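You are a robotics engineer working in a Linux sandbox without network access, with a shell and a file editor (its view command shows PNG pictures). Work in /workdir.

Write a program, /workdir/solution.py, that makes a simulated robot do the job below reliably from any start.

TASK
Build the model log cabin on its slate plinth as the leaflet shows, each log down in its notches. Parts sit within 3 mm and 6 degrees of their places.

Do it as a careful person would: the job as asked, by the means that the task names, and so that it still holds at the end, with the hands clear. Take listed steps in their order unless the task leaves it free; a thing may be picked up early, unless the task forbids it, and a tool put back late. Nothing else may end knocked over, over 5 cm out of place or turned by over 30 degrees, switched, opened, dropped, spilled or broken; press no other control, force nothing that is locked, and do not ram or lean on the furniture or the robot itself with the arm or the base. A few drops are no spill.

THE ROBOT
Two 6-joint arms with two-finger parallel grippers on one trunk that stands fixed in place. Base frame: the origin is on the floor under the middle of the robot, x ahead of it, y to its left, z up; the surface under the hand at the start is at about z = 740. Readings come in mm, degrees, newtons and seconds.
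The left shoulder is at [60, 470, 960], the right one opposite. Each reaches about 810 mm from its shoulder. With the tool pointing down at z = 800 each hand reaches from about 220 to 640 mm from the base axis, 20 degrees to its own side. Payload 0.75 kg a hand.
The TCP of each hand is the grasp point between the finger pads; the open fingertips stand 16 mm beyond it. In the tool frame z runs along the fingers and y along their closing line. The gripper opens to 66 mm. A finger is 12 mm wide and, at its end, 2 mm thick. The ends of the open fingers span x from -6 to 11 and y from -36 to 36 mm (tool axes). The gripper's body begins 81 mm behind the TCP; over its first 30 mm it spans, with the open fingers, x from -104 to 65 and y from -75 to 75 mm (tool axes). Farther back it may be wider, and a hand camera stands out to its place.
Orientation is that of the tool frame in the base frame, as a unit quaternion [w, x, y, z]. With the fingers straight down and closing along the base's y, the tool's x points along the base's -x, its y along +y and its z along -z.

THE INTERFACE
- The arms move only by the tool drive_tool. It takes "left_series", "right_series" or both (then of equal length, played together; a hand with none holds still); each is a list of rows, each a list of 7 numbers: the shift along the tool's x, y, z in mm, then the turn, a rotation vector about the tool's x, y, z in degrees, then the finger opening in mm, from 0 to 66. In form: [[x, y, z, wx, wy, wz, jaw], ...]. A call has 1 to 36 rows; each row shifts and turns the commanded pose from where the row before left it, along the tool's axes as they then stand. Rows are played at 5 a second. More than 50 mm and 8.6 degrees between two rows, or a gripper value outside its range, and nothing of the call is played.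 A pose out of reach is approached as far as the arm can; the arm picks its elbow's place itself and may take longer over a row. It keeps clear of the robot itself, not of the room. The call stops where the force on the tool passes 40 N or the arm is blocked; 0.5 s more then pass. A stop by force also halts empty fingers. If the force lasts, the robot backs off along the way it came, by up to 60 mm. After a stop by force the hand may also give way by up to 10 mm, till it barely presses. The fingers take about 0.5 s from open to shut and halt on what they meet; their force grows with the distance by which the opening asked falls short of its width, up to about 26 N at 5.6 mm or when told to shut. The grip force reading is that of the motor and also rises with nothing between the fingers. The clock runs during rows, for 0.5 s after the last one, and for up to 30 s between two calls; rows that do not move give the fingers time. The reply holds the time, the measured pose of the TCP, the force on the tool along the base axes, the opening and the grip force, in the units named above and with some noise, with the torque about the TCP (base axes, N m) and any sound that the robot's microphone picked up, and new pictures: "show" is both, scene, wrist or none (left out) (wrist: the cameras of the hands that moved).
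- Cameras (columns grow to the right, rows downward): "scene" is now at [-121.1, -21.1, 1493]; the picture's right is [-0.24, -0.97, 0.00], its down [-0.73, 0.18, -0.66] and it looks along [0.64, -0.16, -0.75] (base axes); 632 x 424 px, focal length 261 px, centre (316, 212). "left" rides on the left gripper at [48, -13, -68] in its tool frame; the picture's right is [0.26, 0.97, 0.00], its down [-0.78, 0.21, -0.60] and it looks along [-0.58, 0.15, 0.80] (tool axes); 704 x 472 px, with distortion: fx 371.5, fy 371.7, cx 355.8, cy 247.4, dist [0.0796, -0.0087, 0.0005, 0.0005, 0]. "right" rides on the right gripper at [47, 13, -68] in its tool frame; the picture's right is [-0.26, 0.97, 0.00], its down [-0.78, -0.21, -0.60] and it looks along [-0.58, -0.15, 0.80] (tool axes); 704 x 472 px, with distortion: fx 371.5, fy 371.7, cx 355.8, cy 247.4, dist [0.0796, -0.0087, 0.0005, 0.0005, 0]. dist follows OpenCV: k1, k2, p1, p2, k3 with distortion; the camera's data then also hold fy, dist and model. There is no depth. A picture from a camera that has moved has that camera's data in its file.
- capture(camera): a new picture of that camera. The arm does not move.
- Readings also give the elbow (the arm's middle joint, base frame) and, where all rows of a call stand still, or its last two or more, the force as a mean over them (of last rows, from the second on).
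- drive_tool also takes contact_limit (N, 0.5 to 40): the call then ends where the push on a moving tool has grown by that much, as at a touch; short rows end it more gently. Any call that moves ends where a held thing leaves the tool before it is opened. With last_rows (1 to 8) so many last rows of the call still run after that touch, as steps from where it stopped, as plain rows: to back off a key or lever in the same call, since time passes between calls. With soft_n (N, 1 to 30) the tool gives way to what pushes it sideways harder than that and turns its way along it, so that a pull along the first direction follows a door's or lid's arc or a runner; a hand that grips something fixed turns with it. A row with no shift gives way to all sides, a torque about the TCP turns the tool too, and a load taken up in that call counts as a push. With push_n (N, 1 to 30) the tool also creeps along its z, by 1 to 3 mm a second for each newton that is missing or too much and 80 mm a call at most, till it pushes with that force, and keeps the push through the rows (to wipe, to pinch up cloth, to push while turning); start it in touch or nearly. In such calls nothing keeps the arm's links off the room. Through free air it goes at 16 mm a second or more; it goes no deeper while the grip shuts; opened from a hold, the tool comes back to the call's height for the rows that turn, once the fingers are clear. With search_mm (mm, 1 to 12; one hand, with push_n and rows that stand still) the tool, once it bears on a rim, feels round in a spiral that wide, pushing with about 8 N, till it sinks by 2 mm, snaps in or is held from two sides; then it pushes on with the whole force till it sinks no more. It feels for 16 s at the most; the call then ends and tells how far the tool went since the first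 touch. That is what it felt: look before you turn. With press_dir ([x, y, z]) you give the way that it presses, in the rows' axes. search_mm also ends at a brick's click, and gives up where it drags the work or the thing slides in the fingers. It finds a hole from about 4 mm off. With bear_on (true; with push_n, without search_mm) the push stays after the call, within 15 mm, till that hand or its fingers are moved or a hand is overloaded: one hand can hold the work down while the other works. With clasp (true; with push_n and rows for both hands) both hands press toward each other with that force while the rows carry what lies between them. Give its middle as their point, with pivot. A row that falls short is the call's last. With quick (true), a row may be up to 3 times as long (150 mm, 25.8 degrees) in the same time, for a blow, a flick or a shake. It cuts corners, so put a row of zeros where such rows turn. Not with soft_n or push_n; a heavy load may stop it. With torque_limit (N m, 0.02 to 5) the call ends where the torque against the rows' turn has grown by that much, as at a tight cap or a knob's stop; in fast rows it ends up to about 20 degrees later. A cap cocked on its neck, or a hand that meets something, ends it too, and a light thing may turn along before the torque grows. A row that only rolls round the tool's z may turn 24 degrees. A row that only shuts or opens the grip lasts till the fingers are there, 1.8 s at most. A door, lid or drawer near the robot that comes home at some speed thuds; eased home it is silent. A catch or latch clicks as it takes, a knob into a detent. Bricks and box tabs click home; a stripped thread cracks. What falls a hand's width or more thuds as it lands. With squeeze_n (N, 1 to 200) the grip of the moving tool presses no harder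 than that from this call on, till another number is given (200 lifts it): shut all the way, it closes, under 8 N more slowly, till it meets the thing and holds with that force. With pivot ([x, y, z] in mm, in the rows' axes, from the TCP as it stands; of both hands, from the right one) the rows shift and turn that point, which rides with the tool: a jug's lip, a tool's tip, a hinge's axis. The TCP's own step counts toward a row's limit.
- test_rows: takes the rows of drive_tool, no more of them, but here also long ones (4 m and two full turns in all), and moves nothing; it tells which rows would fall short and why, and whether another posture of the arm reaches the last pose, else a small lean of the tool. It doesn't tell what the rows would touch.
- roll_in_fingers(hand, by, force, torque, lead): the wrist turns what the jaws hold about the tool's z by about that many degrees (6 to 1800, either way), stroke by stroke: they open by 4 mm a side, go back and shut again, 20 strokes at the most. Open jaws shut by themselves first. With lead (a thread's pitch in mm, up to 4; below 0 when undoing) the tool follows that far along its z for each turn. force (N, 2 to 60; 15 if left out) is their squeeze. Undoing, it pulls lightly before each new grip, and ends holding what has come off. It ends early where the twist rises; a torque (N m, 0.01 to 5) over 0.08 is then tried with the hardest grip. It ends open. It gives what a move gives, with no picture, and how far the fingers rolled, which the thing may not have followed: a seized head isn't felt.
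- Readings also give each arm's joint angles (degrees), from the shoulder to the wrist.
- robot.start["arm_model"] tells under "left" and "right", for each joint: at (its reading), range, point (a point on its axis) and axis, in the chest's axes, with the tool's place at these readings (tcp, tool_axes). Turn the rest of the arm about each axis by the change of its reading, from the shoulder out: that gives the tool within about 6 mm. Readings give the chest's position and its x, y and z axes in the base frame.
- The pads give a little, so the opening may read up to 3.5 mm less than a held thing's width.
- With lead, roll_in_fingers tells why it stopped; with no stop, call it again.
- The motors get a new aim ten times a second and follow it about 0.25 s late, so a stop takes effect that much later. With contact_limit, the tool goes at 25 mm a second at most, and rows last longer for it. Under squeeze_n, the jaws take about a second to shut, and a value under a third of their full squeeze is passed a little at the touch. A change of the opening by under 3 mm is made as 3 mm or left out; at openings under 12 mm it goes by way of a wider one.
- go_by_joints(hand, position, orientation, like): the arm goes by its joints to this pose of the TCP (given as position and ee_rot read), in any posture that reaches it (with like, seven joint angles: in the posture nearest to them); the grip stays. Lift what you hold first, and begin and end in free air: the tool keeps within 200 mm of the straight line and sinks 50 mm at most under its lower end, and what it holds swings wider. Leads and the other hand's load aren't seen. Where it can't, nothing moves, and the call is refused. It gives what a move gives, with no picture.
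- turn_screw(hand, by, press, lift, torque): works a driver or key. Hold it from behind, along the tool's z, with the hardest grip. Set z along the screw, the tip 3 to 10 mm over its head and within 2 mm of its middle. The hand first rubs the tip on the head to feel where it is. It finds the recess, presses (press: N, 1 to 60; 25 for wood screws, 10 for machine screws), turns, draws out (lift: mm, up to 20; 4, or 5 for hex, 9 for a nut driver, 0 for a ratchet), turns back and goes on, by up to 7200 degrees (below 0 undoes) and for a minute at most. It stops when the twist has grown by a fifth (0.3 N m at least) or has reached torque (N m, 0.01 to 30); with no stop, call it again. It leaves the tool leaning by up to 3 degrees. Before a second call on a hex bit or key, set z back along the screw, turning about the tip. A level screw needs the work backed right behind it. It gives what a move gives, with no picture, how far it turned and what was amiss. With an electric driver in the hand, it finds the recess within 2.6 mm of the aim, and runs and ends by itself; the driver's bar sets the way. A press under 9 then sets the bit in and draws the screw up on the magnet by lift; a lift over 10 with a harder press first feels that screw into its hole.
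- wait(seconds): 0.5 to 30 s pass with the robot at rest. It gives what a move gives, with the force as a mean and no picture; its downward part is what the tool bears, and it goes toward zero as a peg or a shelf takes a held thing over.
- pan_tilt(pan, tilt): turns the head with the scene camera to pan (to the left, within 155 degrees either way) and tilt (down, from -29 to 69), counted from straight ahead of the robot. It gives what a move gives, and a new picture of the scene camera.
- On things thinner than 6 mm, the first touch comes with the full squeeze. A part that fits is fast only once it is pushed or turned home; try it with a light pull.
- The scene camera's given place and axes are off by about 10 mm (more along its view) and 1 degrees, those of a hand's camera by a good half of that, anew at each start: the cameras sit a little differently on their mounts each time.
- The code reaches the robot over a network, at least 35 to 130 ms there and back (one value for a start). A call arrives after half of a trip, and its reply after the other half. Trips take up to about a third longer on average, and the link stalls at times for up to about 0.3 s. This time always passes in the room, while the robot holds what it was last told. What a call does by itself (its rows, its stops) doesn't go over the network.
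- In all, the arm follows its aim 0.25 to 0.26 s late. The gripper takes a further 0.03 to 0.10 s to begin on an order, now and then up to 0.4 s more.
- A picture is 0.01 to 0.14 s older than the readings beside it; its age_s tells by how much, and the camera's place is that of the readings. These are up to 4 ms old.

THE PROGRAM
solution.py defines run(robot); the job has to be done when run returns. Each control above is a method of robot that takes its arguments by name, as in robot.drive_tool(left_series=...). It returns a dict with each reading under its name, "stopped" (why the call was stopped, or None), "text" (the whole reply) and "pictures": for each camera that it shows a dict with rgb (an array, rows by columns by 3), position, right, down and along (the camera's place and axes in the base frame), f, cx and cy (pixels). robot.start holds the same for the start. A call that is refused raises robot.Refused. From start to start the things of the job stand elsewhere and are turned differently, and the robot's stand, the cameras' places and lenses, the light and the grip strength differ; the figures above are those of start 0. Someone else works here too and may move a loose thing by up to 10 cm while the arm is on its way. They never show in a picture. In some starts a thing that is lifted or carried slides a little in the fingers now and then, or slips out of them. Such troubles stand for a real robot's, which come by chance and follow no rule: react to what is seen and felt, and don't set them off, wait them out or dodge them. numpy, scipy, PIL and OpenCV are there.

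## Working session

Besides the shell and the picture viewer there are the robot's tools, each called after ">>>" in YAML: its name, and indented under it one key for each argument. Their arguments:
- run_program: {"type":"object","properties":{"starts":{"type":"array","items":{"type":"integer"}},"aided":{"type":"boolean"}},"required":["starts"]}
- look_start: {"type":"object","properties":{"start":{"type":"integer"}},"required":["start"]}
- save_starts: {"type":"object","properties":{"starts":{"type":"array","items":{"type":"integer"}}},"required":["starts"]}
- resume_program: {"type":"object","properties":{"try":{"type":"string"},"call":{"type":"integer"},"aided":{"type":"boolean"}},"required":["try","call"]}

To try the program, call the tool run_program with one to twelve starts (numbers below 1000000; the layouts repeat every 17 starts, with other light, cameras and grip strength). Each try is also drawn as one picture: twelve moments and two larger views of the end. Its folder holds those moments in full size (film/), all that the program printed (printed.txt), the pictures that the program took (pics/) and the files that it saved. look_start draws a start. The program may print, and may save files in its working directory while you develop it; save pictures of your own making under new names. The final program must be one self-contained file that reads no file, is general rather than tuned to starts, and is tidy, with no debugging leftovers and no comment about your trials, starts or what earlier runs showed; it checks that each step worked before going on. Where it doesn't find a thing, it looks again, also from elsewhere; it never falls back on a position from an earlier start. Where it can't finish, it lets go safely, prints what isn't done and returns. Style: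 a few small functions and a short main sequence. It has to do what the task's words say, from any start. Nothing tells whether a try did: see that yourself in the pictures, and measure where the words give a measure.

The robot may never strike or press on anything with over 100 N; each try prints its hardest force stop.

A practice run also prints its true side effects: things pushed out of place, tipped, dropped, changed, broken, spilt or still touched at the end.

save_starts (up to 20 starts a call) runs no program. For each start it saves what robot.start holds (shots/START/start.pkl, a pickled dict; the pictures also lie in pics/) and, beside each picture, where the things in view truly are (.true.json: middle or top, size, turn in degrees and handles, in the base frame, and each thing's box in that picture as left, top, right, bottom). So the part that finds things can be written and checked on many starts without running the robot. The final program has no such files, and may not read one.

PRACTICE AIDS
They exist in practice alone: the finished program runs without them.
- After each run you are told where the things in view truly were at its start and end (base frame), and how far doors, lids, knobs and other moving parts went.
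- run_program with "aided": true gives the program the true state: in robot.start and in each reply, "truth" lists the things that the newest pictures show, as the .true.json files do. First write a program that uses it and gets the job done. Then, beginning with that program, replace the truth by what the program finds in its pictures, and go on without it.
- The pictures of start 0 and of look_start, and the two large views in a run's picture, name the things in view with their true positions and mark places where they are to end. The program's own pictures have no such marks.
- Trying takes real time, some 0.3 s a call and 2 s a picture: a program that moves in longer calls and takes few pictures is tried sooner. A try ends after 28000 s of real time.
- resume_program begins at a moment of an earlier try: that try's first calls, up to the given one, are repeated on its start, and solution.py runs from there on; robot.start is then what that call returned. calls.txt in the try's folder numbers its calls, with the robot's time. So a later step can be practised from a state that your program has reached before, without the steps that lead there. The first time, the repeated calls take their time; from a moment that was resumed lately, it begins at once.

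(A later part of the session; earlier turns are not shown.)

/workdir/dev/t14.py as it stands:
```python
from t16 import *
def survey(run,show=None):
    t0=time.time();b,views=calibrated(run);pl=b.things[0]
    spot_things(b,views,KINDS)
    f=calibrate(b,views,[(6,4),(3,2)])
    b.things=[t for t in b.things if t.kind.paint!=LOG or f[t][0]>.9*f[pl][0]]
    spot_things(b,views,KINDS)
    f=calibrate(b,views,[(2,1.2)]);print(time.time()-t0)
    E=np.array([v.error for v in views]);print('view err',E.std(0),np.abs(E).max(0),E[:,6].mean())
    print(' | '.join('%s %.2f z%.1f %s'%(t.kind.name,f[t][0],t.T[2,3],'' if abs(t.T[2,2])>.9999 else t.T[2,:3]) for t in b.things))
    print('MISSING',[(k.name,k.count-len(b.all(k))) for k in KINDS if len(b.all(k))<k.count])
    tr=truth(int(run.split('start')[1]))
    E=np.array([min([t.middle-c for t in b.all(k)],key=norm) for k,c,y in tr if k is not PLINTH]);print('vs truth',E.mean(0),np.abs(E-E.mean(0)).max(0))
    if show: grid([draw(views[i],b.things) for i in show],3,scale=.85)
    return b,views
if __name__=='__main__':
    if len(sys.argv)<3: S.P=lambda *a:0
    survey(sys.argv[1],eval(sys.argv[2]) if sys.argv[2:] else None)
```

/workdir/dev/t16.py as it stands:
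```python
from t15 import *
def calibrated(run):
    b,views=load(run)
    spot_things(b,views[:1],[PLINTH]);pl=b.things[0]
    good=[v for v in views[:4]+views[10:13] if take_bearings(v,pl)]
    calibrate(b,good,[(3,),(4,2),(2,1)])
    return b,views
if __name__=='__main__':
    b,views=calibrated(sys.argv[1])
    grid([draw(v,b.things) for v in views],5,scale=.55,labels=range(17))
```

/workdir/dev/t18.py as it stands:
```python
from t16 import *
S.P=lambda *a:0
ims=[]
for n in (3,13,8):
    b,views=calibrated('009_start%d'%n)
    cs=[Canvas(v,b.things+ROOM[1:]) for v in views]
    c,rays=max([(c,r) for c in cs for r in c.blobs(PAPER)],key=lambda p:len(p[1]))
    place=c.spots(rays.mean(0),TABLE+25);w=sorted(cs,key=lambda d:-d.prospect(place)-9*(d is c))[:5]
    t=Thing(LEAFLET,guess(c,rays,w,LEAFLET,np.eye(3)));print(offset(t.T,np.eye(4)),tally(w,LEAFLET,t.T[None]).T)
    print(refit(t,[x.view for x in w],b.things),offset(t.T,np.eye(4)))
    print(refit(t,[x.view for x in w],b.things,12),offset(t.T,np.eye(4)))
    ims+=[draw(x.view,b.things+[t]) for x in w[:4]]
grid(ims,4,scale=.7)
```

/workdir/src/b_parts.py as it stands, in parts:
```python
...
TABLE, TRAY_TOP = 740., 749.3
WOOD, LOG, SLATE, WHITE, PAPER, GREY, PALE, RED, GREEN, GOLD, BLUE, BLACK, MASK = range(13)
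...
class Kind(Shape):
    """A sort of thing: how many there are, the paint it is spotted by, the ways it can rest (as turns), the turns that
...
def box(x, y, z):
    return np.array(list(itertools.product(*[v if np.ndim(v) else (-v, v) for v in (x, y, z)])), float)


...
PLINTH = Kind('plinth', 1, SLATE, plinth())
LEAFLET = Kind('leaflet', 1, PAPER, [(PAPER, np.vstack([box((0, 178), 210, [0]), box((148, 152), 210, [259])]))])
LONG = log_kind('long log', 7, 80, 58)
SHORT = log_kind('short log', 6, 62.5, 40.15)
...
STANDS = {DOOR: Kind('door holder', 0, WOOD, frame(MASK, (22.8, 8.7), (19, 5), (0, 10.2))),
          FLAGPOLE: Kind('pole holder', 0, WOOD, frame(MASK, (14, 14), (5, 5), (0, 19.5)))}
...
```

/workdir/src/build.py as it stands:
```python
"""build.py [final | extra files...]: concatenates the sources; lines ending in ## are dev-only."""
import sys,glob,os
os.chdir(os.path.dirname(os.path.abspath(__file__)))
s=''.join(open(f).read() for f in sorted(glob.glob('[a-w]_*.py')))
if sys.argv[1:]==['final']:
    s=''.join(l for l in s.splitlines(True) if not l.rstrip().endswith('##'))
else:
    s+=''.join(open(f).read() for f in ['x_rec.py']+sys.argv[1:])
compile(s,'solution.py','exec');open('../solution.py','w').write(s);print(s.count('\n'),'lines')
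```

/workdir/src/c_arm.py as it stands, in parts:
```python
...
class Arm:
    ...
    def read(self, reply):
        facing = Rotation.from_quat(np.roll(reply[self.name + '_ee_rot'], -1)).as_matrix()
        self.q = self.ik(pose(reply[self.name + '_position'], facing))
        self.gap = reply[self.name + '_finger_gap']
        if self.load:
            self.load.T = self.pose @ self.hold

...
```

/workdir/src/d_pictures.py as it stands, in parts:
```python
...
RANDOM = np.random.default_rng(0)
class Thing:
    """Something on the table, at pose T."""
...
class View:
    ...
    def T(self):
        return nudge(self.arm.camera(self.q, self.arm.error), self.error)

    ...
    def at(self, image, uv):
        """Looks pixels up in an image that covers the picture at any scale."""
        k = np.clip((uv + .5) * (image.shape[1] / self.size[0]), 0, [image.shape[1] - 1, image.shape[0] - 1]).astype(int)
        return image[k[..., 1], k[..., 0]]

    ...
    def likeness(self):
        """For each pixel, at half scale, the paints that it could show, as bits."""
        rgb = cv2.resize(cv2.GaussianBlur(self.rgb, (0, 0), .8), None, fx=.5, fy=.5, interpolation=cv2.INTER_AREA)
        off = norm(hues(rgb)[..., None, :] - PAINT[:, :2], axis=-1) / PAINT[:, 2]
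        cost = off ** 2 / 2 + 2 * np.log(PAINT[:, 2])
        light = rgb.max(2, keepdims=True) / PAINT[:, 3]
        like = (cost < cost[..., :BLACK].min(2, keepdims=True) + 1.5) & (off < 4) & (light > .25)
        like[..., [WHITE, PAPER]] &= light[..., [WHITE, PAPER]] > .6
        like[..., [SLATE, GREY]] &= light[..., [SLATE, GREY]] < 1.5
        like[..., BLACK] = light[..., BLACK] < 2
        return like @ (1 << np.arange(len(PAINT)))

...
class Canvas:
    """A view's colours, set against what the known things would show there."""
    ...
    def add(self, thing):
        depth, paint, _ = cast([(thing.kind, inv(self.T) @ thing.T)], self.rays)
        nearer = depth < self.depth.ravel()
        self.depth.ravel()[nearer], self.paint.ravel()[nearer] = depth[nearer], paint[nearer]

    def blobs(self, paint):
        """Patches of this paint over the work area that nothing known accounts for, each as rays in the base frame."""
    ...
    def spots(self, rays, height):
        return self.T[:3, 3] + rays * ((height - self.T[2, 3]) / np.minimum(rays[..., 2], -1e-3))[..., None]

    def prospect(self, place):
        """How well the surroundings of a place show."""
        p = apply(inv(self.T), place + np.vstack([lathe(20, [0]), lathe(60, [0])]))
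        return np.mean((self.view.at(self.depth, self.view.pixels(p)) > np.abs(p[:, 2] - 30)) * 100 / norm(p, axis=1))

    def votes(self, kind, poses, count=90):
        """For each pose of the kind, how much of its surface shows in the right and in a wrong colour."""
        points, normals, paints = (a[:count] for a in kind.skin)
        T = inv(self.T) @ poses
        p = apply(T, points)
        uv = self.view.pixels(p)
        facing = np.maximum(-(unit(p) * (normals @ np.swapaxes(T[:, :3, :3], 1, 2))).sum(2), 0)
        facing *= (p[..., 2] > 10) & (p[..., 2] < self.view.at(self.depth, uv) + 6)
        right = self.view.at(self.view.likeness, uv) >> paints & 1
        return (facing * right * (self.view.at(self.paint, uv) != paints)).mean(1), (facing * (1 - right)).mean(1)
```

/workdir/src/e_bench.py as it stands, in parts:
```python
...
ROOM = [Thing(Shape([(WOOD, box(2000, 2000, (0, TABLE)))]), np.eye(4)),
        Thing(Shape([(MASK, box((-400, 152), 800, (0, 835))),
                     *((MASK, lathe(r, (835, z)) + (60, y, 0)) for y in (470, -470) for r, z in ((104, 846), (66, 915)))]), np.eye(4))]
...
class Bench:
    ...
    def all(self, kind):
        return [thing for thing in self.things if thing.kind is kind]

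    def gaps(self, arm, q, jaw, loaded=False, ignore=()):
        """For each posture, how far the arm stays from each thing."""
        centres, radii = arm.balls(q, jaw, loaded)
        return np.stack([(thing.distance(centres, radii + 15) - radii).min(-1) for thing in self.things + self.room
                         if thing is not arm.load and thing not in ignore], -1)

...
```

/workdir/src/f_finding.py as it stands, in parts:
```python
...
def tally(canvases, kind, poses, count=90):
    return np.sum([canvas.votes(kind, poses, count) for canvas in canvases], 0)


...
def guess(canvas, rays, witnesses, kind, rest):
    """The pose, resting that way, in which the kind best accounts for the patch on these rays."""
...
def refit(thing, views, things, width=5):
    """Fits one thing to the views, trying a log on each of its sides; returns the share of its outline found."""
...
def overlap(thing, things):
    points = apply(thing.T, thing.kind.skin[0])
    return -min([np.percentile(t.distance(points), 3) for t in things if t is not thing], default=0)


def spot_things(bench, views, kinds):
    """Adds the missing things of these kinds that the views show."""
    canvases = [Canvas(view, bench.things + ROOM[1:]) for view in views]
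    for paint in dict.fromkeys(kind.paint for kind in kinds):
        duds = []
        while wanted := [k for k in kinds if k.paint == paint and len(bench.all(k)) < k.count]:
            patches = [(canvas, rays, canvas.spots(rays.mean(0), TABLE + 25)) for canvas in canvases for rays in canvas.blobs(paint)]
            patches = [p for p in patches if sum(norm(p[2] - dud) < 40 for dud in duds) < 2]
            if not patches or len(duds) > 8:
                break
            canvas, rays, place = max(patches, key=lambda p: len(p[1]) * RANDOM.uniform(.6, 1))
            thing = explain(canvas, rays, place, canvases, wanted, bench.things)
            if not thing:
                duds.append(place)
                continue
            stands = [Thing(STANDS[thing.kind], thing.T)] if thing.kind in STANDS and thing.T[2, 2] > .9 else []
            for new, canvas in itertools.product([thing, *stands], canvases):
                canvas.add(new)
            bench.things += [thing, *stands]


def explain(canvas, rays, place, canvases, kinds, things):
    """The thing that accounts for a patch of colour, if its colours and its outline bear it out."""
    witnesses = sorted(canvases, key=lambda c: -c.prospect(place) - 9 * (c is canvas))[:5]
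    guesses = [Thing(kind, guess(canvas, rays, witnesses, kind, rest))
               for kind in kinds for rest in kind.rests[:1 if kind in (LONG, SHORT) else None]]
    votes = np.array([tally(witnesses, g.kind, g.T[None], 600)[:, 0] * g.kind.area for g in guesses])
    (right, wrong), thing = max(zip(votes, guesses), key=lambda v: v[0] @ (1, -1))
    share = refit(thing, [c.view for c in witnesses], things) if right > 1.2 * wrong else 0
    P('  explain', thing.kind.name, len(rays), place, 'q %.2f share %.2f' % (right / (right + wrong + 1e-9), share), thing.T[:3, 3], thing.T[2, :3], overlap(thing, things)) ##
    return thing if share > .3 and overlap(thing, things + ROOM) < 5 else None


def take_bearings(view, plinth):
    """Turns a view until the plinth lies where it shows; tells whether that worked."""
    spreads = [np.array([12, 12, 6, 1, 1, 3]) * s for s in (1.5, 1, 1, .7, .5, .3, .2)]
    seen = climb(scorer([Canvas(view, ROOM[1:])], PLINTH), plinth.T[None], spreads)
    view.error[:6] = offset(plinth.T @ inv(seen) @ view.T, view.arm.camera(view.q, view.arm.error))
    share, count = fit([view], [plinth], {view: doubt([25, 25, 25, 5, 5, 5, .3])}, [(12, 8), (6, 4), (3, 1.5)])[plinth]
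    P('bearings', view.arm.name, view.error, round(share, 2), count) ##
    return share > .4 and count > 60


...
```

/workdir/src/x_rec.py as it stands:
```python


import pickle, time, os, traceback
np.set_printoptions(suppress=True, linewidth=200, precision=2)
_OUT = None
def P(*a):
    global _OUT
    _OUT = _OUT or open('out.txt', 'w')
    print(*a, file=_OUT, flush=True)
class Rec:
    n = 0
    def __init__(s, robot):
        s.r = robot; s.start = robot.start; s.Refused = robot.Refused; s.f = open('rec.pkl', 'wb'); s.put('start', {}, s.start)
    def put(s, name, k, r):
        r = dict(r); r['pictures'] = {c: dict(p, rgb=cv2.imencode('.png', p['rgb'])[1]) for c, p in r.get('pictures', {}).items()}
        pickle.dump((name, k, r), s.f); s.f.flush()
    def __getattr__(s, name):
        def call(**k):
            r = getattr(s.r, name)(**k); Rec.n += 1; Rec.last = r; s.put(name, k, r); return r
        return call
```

View /workdir/dev/v.png

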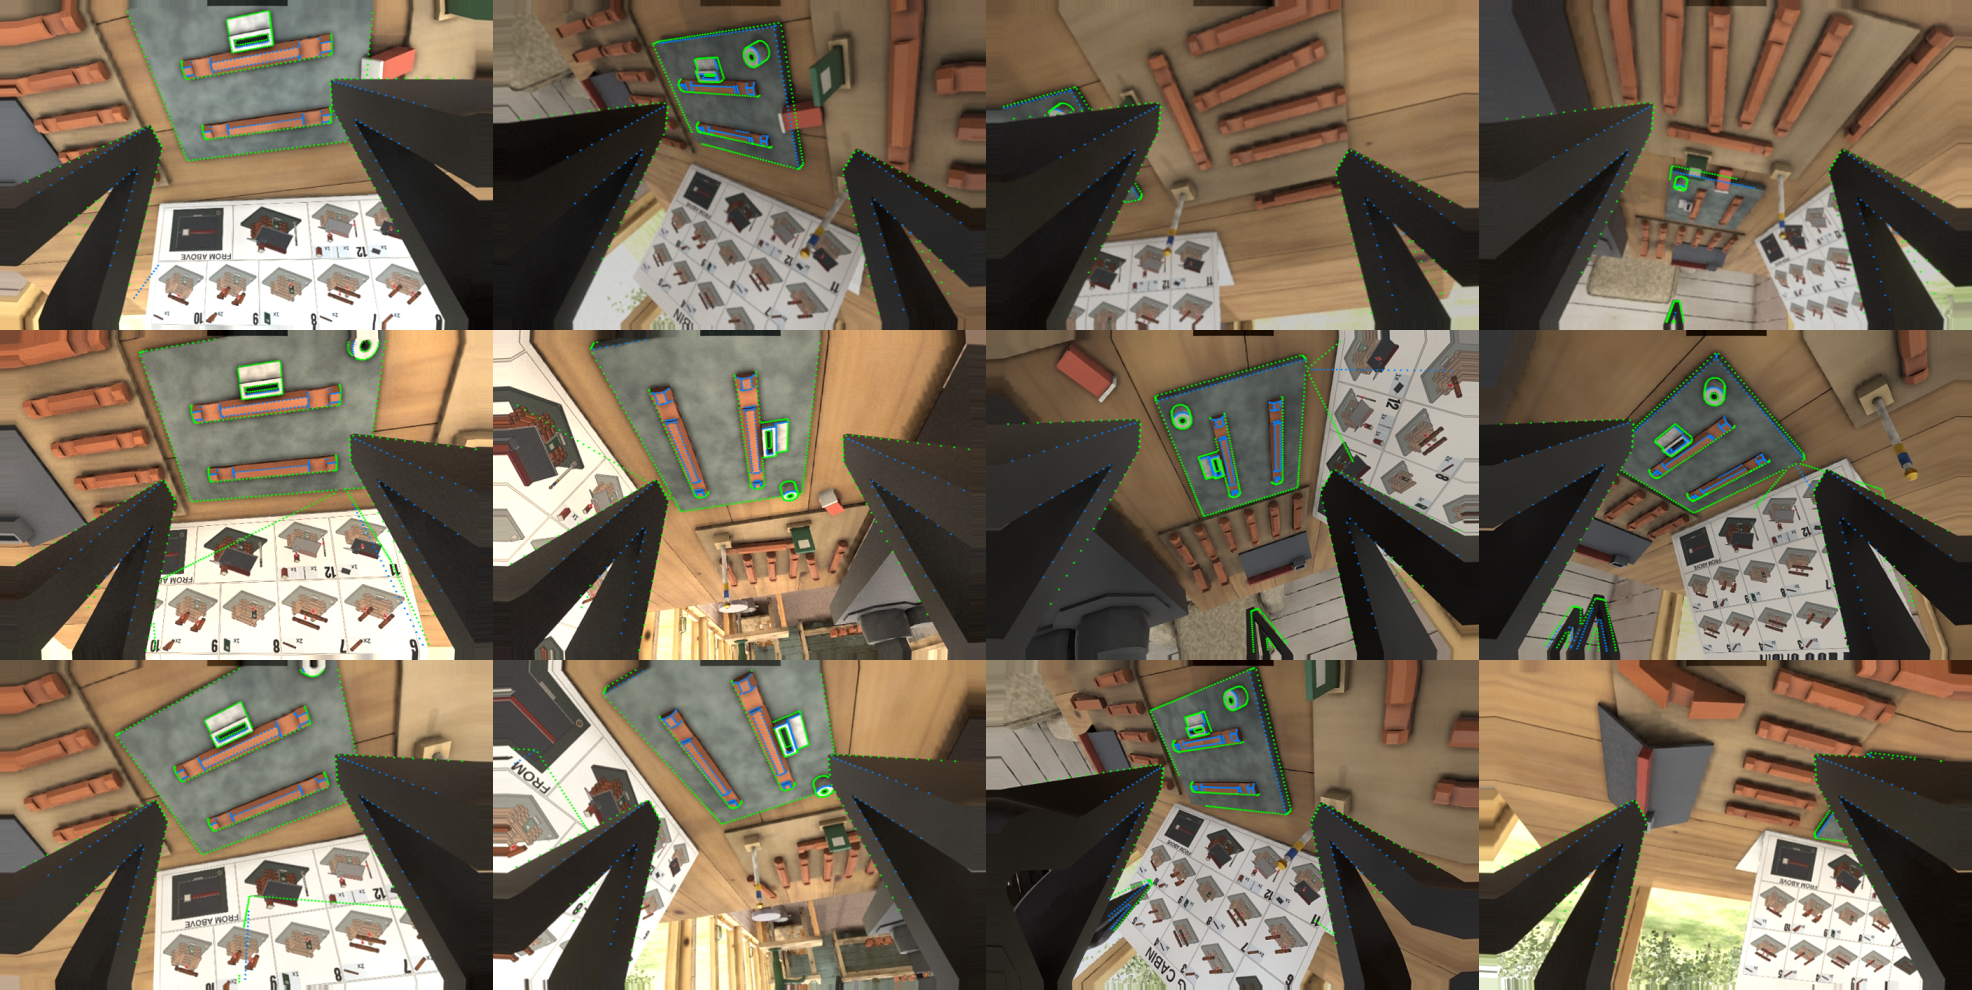

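```bash
cd /workdir/src; python - <<'EOF'
import re
s=open('d_pictures.py').read()
s=s.replace("""        facing *= (p[..., 2] > 10) & (p[..., 2] < self.view.at(self.depth, uv) + 6)
""","""        facing *= ((p[..., 2] > 50) & (p[..., 2] < self.view.at(self.depth, uv) + 6)) / p[..., 2] ** 2
""")
s=s.replace("""        like[..., BLACK] = light""","""        like[..., PAPER] = cv2.morphologyEx(like[..., PAPER].astype(np.uint8), cv2.MORPH_CLOSE, np.ones((25, 25)))
        like[..., BLACK] = light""")
open('d_pictures.py','w').write(s)
EOF
python build.py; cd ../dev; python t18.py
```

```text
942 lines
[ 478.01 -161.06  740.     -0.     -0.   -167.18] [[0. 0.]]
0.01736872599637969 [ 478.33 -160.64  740.     -0.     -0.   -166.18]
0.022210211363739893 [ 478.83 -159.8   740.     -0.      0.   -165.57]
[ 595.54 -533.32  740.      0.      0.     77.13] [[0. 0.]]
0.024975091659502163 [ 594.73 -532.46  740.     -0.     -0.     75.75]
0.032870532299842485 [ 594.4  -530.88  740.     -0.      0.     74.52]
[ 561.77 -460.98  740.      0.      0.    169.24] [[0. 0.]]
0.05981564198273928 [ 562.25 -459.05  740.     -0.      0.    168.85]
0.06258584910858225 [ 563.51 -457.54  740.     -0.02   -0.    169.24]
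```

View /workdir/dev/v.png

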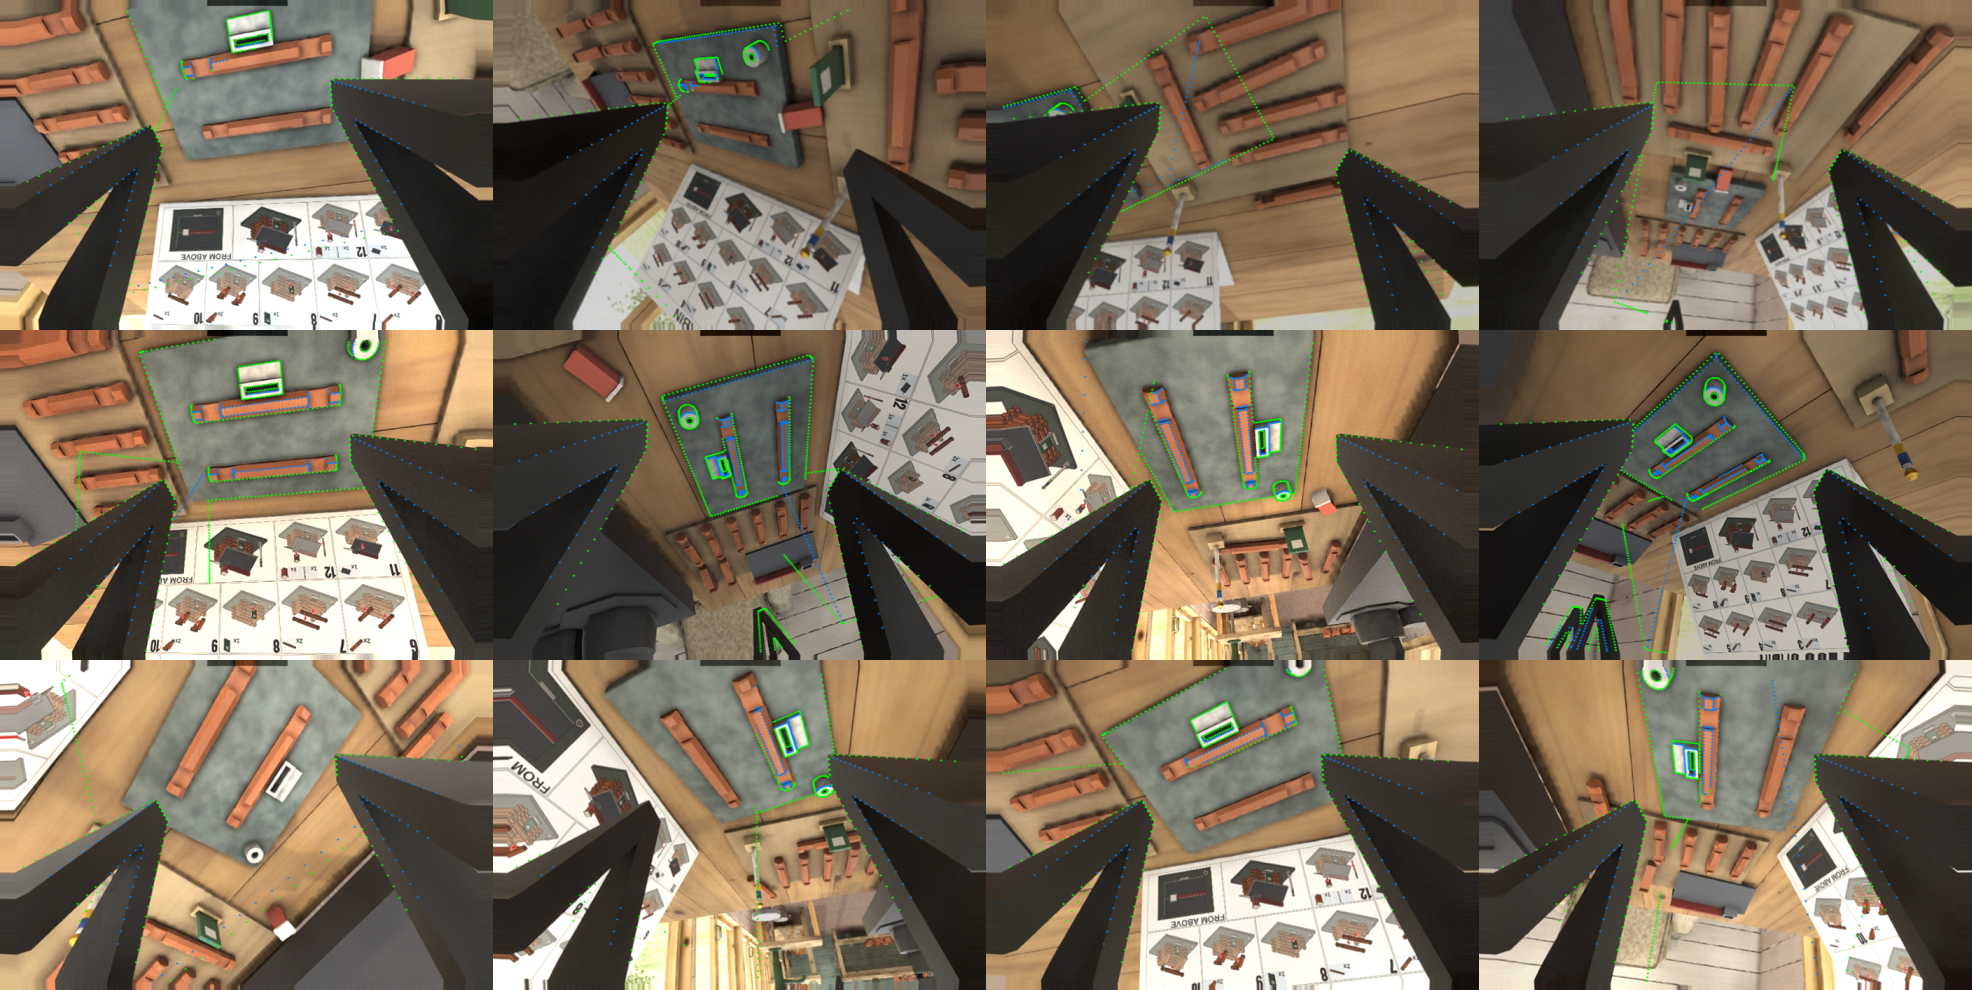

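```bash
cd /workdir/src; python - <<'EOF'
import re
s=open('d_pictures.py').read()
s=s.replace("/ p[..., 2] ** 2\n","/ np.maximum(p[..., 2] / 300, 1) ** 2\n").replace("(p[..., 2] > 50)","(p[..., 2] > 10)")
open('d_pictures.py','w').write(s)
s=open('b_parts.py').read()
a=s.index("LEAFLET = Kind");b=s.index("LONG = log_kind")
s=s[:a]+"""LEAFLET = Kind('leaflet', 1, PAPER, [(PAPER, np.vstack([box((0, 3), 210, [0]), box((148, 151), 210, [259])])),
                                     (MASK, np.vstack([box((3, 178), 210, [0]), box([151], 210, [259])]))])
"""+s[b:]
open('b_parts.py','w').write(s)
EOF
python build.py; cd ../dev; python t18.py
```

```text
943 lines
[ 582.24 -308.56  740.      0.      0.     -7.43] [[0.68 0.01]]
0.7718072344415172 [ 576.77 -313.31  740.     -0.01   -0.     -6.16]
0.7710657521619116 [ 576.73 -313.76  740.     -0.01   -0.     -6.07]
[ 587.27 -139.13  740.      0.      0.    -11.84] [[0.92 0.05]]
0.1282949480876158 [ 589.03 -140.03  740.      0.     -0.    -15.8 ]
0.1317280937082086 [ 589.58 -140.29  740.      0.     -0.    -18.03]
[ 562.74 -269.02  740.      0.      0.     -0.13] [[0.72 0.06]]
0.5006656074589906 [ 568.11 -271.51  740.02    0.01   -0.     -2.37]
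0.4999517117387266 [ 568.14 -271.79  740.03    0.01   -0.     -2.37]
```

View /workdir/dev/v.png

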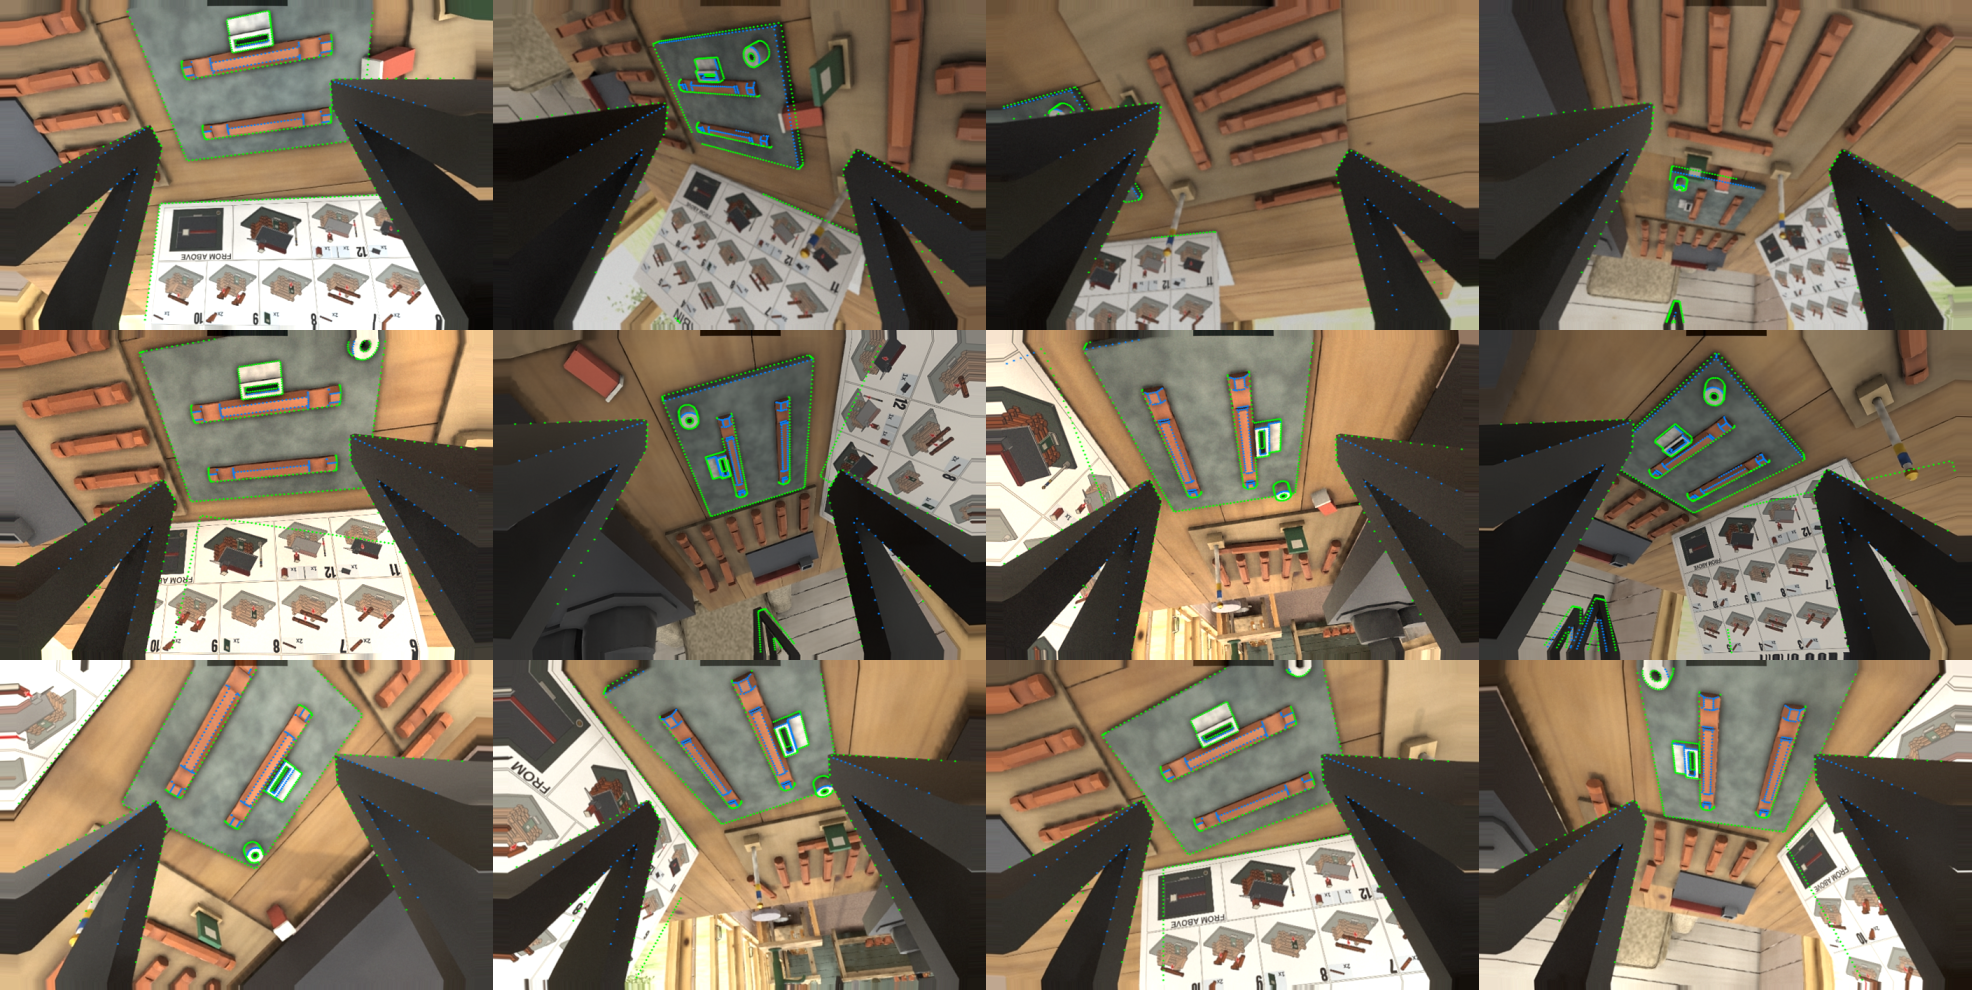

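```bash
cd /workdir/src; python - <<'EOF'
import re
s=open('f_finding.py').read()
a=s.index("def spot_things");b=s.index("def take_bearings")
s=s[:a]+'''def spot_things(bench, views, kinds):
    """Adds the missing things of these kinds that the views show."""
    canvases = [Canvas(view, bench.things + ROOM[1:]) for view in views]
    for paint, family in itertools.groupby(kinds, lambda kind: kind.paint):
        family, duds = list(family), []
        while sum(map(bench.missing, family)) > 0 and len(duds) < 9:
            patches = [(canvas, rays, canvas.spots(rays.mean(0), TABLE + 25)) for canvas in canvases for rays in canvas.blobs(paint)]
            patches = [p for p in patches if sum(norm(p[2] - dud) < 40 for dud in duds) < 2]
            if not patches:
                break
            canvas, rays, place = max(patches, key=lambda p: len(p[1]) * RANDOM.uniform(.6, 1))
            witnesses = sorted(canvases, key=lambda c: -c.prospect(place) - 9 * (c is canvas))[:7 if paint in (LOG, RED) else 16]
            thing = explain(canvas, rays, witnesses, family, bench.things)
            if not thing:
                duds.append(place)
                continue
            stands = [Thing(STANDS[thing.kind], thing.T)] if thing.kind in STANDS and thing.T[2, 2] > .9 else []
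            for new, canvas in itertools.product([thing, *stands], canvases):
                canvas.add(new)
            bench.things += [thing, *stands]


def explain(canvas, rays, witnesses, kinds, things):
    """The thing that accounts for a patch of colour, if its colours and its outline bear it out."""
    guesses = [Thing(kind, guess(canvas, rays, witnesses, kind, rest))
               for kind in kinds for rest in kind.rests[:1 if kind in (LONG, SHORT) else None]]
    votes = np.array([tally(witnesses, g.kind, g.T[None], 600)[:, 0] * g.kind.area for g in guesses])
    (right, wrong), thing = max(zip(votes, guesses), key=lambda v: v[0] @ (1, -1))
    share = refit(thing, [c.view for c in witnesses], things) if right > 1.2 * wrong else 0
    P('  explain', thing.kind.name, len(rays), 'q %.2f share %.2f' % (right / (right + wrong + 1e-9), share), thing.T[:3, 3], thing.T[2, :3], round(overlap(thing, things), 1), (votes @ (1, -1)).round()) ##
    return thing if share > .45 and overlap(thing, things + ROOM) < 5 else None


'''+s[b:]
open('f_finding.py','w').write(s)
s=open('e_bench.py').read()
s=s.replace('''    def gaps(self''','''    def missing(self, kind):
        return kind.count - len(self.all(kind))

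    def gaps(self''')
open('e_bench.py','w').write(s)
EOF
python build.py; cd ../dev; sed -i 's/    if len(sys.argv)<3: S.P=lambda \*a:0//' t14.py
export OMP_NUM_THREADS=1 OPENBLAS_NUM_THREADS=1; for n in 3 6 8 10 11 13; do echo 009_start$n; done | xargs -P2 -I{} sh -c 'python t14.py {} > /tmp/{}.txt 2>&1'; tail -n 2 /tmp/009_start*.txt; grep -v bearings /tmp/009_start13.txt
```

```text
946 lines
==> /tmp/009_start10.txt <==
MISSING [('gable', 1), ('short log', 1)]
vs truth [  5.92 -14.27  -0.33] [53.25  1.73  0.4 ]

==> /tmp/009_start11.txt <==
MISSING []
vs truth [ 4.08 -5.32 -0.38] [1.92 1.99 0.27]

==> /tmp/009_start13.txt <==
MISSING [('long log', 1)]
vs truth [-6.61 13.8  -0.38] [44.44  2.2   0.43]

==> /tmp/009_start3.txt <==
MISSING []
vs truth [-3.97 12.58 -0.28] [2.54 1.53 0.35]

==> /tmp/009_start6.txt <==
MISSING []
vs truth [ 4.69 -4.15 -0.3 ] [2.   1.08 0.38]

==> /tmp/009_start8.txt <==
MISSING []
vs truth [ 3.51 -3.22 -1.2 ] [12.49  1.48 11.86]
  explain plinth 3033 q 0.87 share 0.63 [ 406.74 -211.95  739.99] [-0.  0.  1.] 0 [26491.]
  explain leaflet 2861 q 0.92 share 0.56 [ 539.24 -240.34  740.02] [-0.  0.  1.] -52.7 [454136.]
  explain roof 268 q 0.61 share 0.69 [ 422.62 -598.15  745.78] [-0.    0.07  1.  ] -88.3 [16644. -1820.  -595.]
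  explain chimney 188 q 0.71 share 0.68 [240.39 -23.68 751.08] [-0.01  1.    0.04] -32.6 [-2518. -2772.  2229.]
  explain door 81 q 0.66 share 0.56 [305.69  13.51 749.23] [0.   0.03 1.  ] -48.3 [ 2176. -2932.]
  explain flagpole 9 q 0.58 share 0.57 [450.65  11.55 749.1 ] [-0. -0.  1.] -91.9 [  875. -1470.]
  explain gable 573 q 0.96 share 0.77 [ 273.78 -576.13  750.47] [0.   0.01 1.  ] -47.6 [10613.  4231.  8267.  5973.]
  explain long log 345 q 0.88 share 0.57 [313.52 147.67 759.53] [ 0.01 -0.    1.  ] -47.0 [ 6462.  5209. 10336.  9975.]
  explain short log 438 q 0.97 share 0.75 [ 224.16 -421.59  760.26] [ 0.   -0.01  1.  ] -37.1 [4529.  993. 6195. 6910.]
  explain short log 343 q 0.97 share 0.80 [ 379.91 -424.06  760.02] [0.01 0.03 1.  ] -26.3 [ 7332. -1135.  8148. 10915.]
  explain long log 399 q 0.96 share 0.78 [264.2  233.17 757.79] [ 0.   -0.01  1.  ] -19.6 [3038. -901. 8630. 7087.]
  explain long log 342 q 0.90 share 0.78 [209.95 192.12 756.98] [ 0.   -0.04  1.  ] -27.6 [ 834. 1123. 5219. 4371.]
  explain short log 303 q 0.98 share 0.73 [366.58 169.43 759.9 ] [-0.03  0.01  1.  ] -32.4 [ 5694.  -546.  9538. 10386.]
  explain gable 306 q 0.96 share 0.78 [ 221.96 -575.69  750.64] [ 0. -0.  1.] -31.0 [7643. 4749. 1822. 5727.]
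  explain short log 291 q 0.97 share 0.81 [ 327.92 -423.32  759.82] [0. 0. 1.] -27.5 [5228.  491. 6055. 8544.]
  explain short log 282 q 0.98 share 0.80 [ 275.87 -422.29  759.73] [0.01 0.   1.  ] -28.4 [5197. 3267. 5284. 7774.]
  explain short log 302 q 0.96 share 0.79 [ 432.01 -424.76  760.07] [0.01 0.   1.  ] -25.2 [2813. 3095. 5362. 7740.]
  explain short log 285 q 0.90 share 0.76 [ 483.9  -425.09  760.  ] [0.   0.78 0.63] -23.5 [1637.  766. 3815. 5110.]
  explain long log 331 q 0.92 share 0.76 [471.99 183.71 757.38] [0.01 0.01 1.  ] -76.4 [4135. -546. 7795. 7722.]
  explain long log 278 q 0.97 share 0.77 [419.71 185.17 758.08] [-0.01 -0.04  1.  ] -32.5 [ 6537.  2347. 10406.  9610.]
  explain long log 251 q 0.96 share 0.76 [380.17  62.79 758.09] [-0.   -0.02  1.  ] 1.1 [ 6369.  3285. 12907. 12354.]
  explain long log 324 q 0.96 share 0.80 [315.   188.77 758.73] [-0.    0.01  1.  ] -18.6 [ 7023.  3497. 11441. 10401.]
30.108943939208984
view err [0.11 0.16 0.18 0.06 0.03 0.04 0.1 ] [0.27 0.34 0.35 0.1  0.08 0.06 0.37] -0.19561631803243634
plinth 0.76 z740.0  | leaflet 0.58 z740.0  | roof 0.70 z745.1 [-0.    0.07  1.  ] | chimney 0.70 z750.9 [0.   1.   0.05] | door 0.72 z749.3  | door holder 0.00 z749.2 [0.   0.03 1.  ] | flagpole 0.70 z749.3  | pole holder 0.00 z749.1  | gable 0.79 z749.3  | short log 0.77 z758.6  | short log 0.81 z758.6  | long log 0.79 z758.6  | long log 0.79 z758.6  | short log 0.74 z759.9 [-0.02  0.02  1.  ] | gable 0.79 z749.3  | short log 0.82 z758.6  | short log 0.82 z758.6  | short log 0.81 z758.6  | short log 0.77 z758.2 [0.   0.76 0.65] | long log 0.78 z758.6  | long log 0.78 z758.7  | long log 0.79 z758.6  | long log 0.80 z758.7 
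MISSING [('long log', 1)]
vs truth [-6.61 13.8  -0.38] [44.44  2.2   0.43]
```

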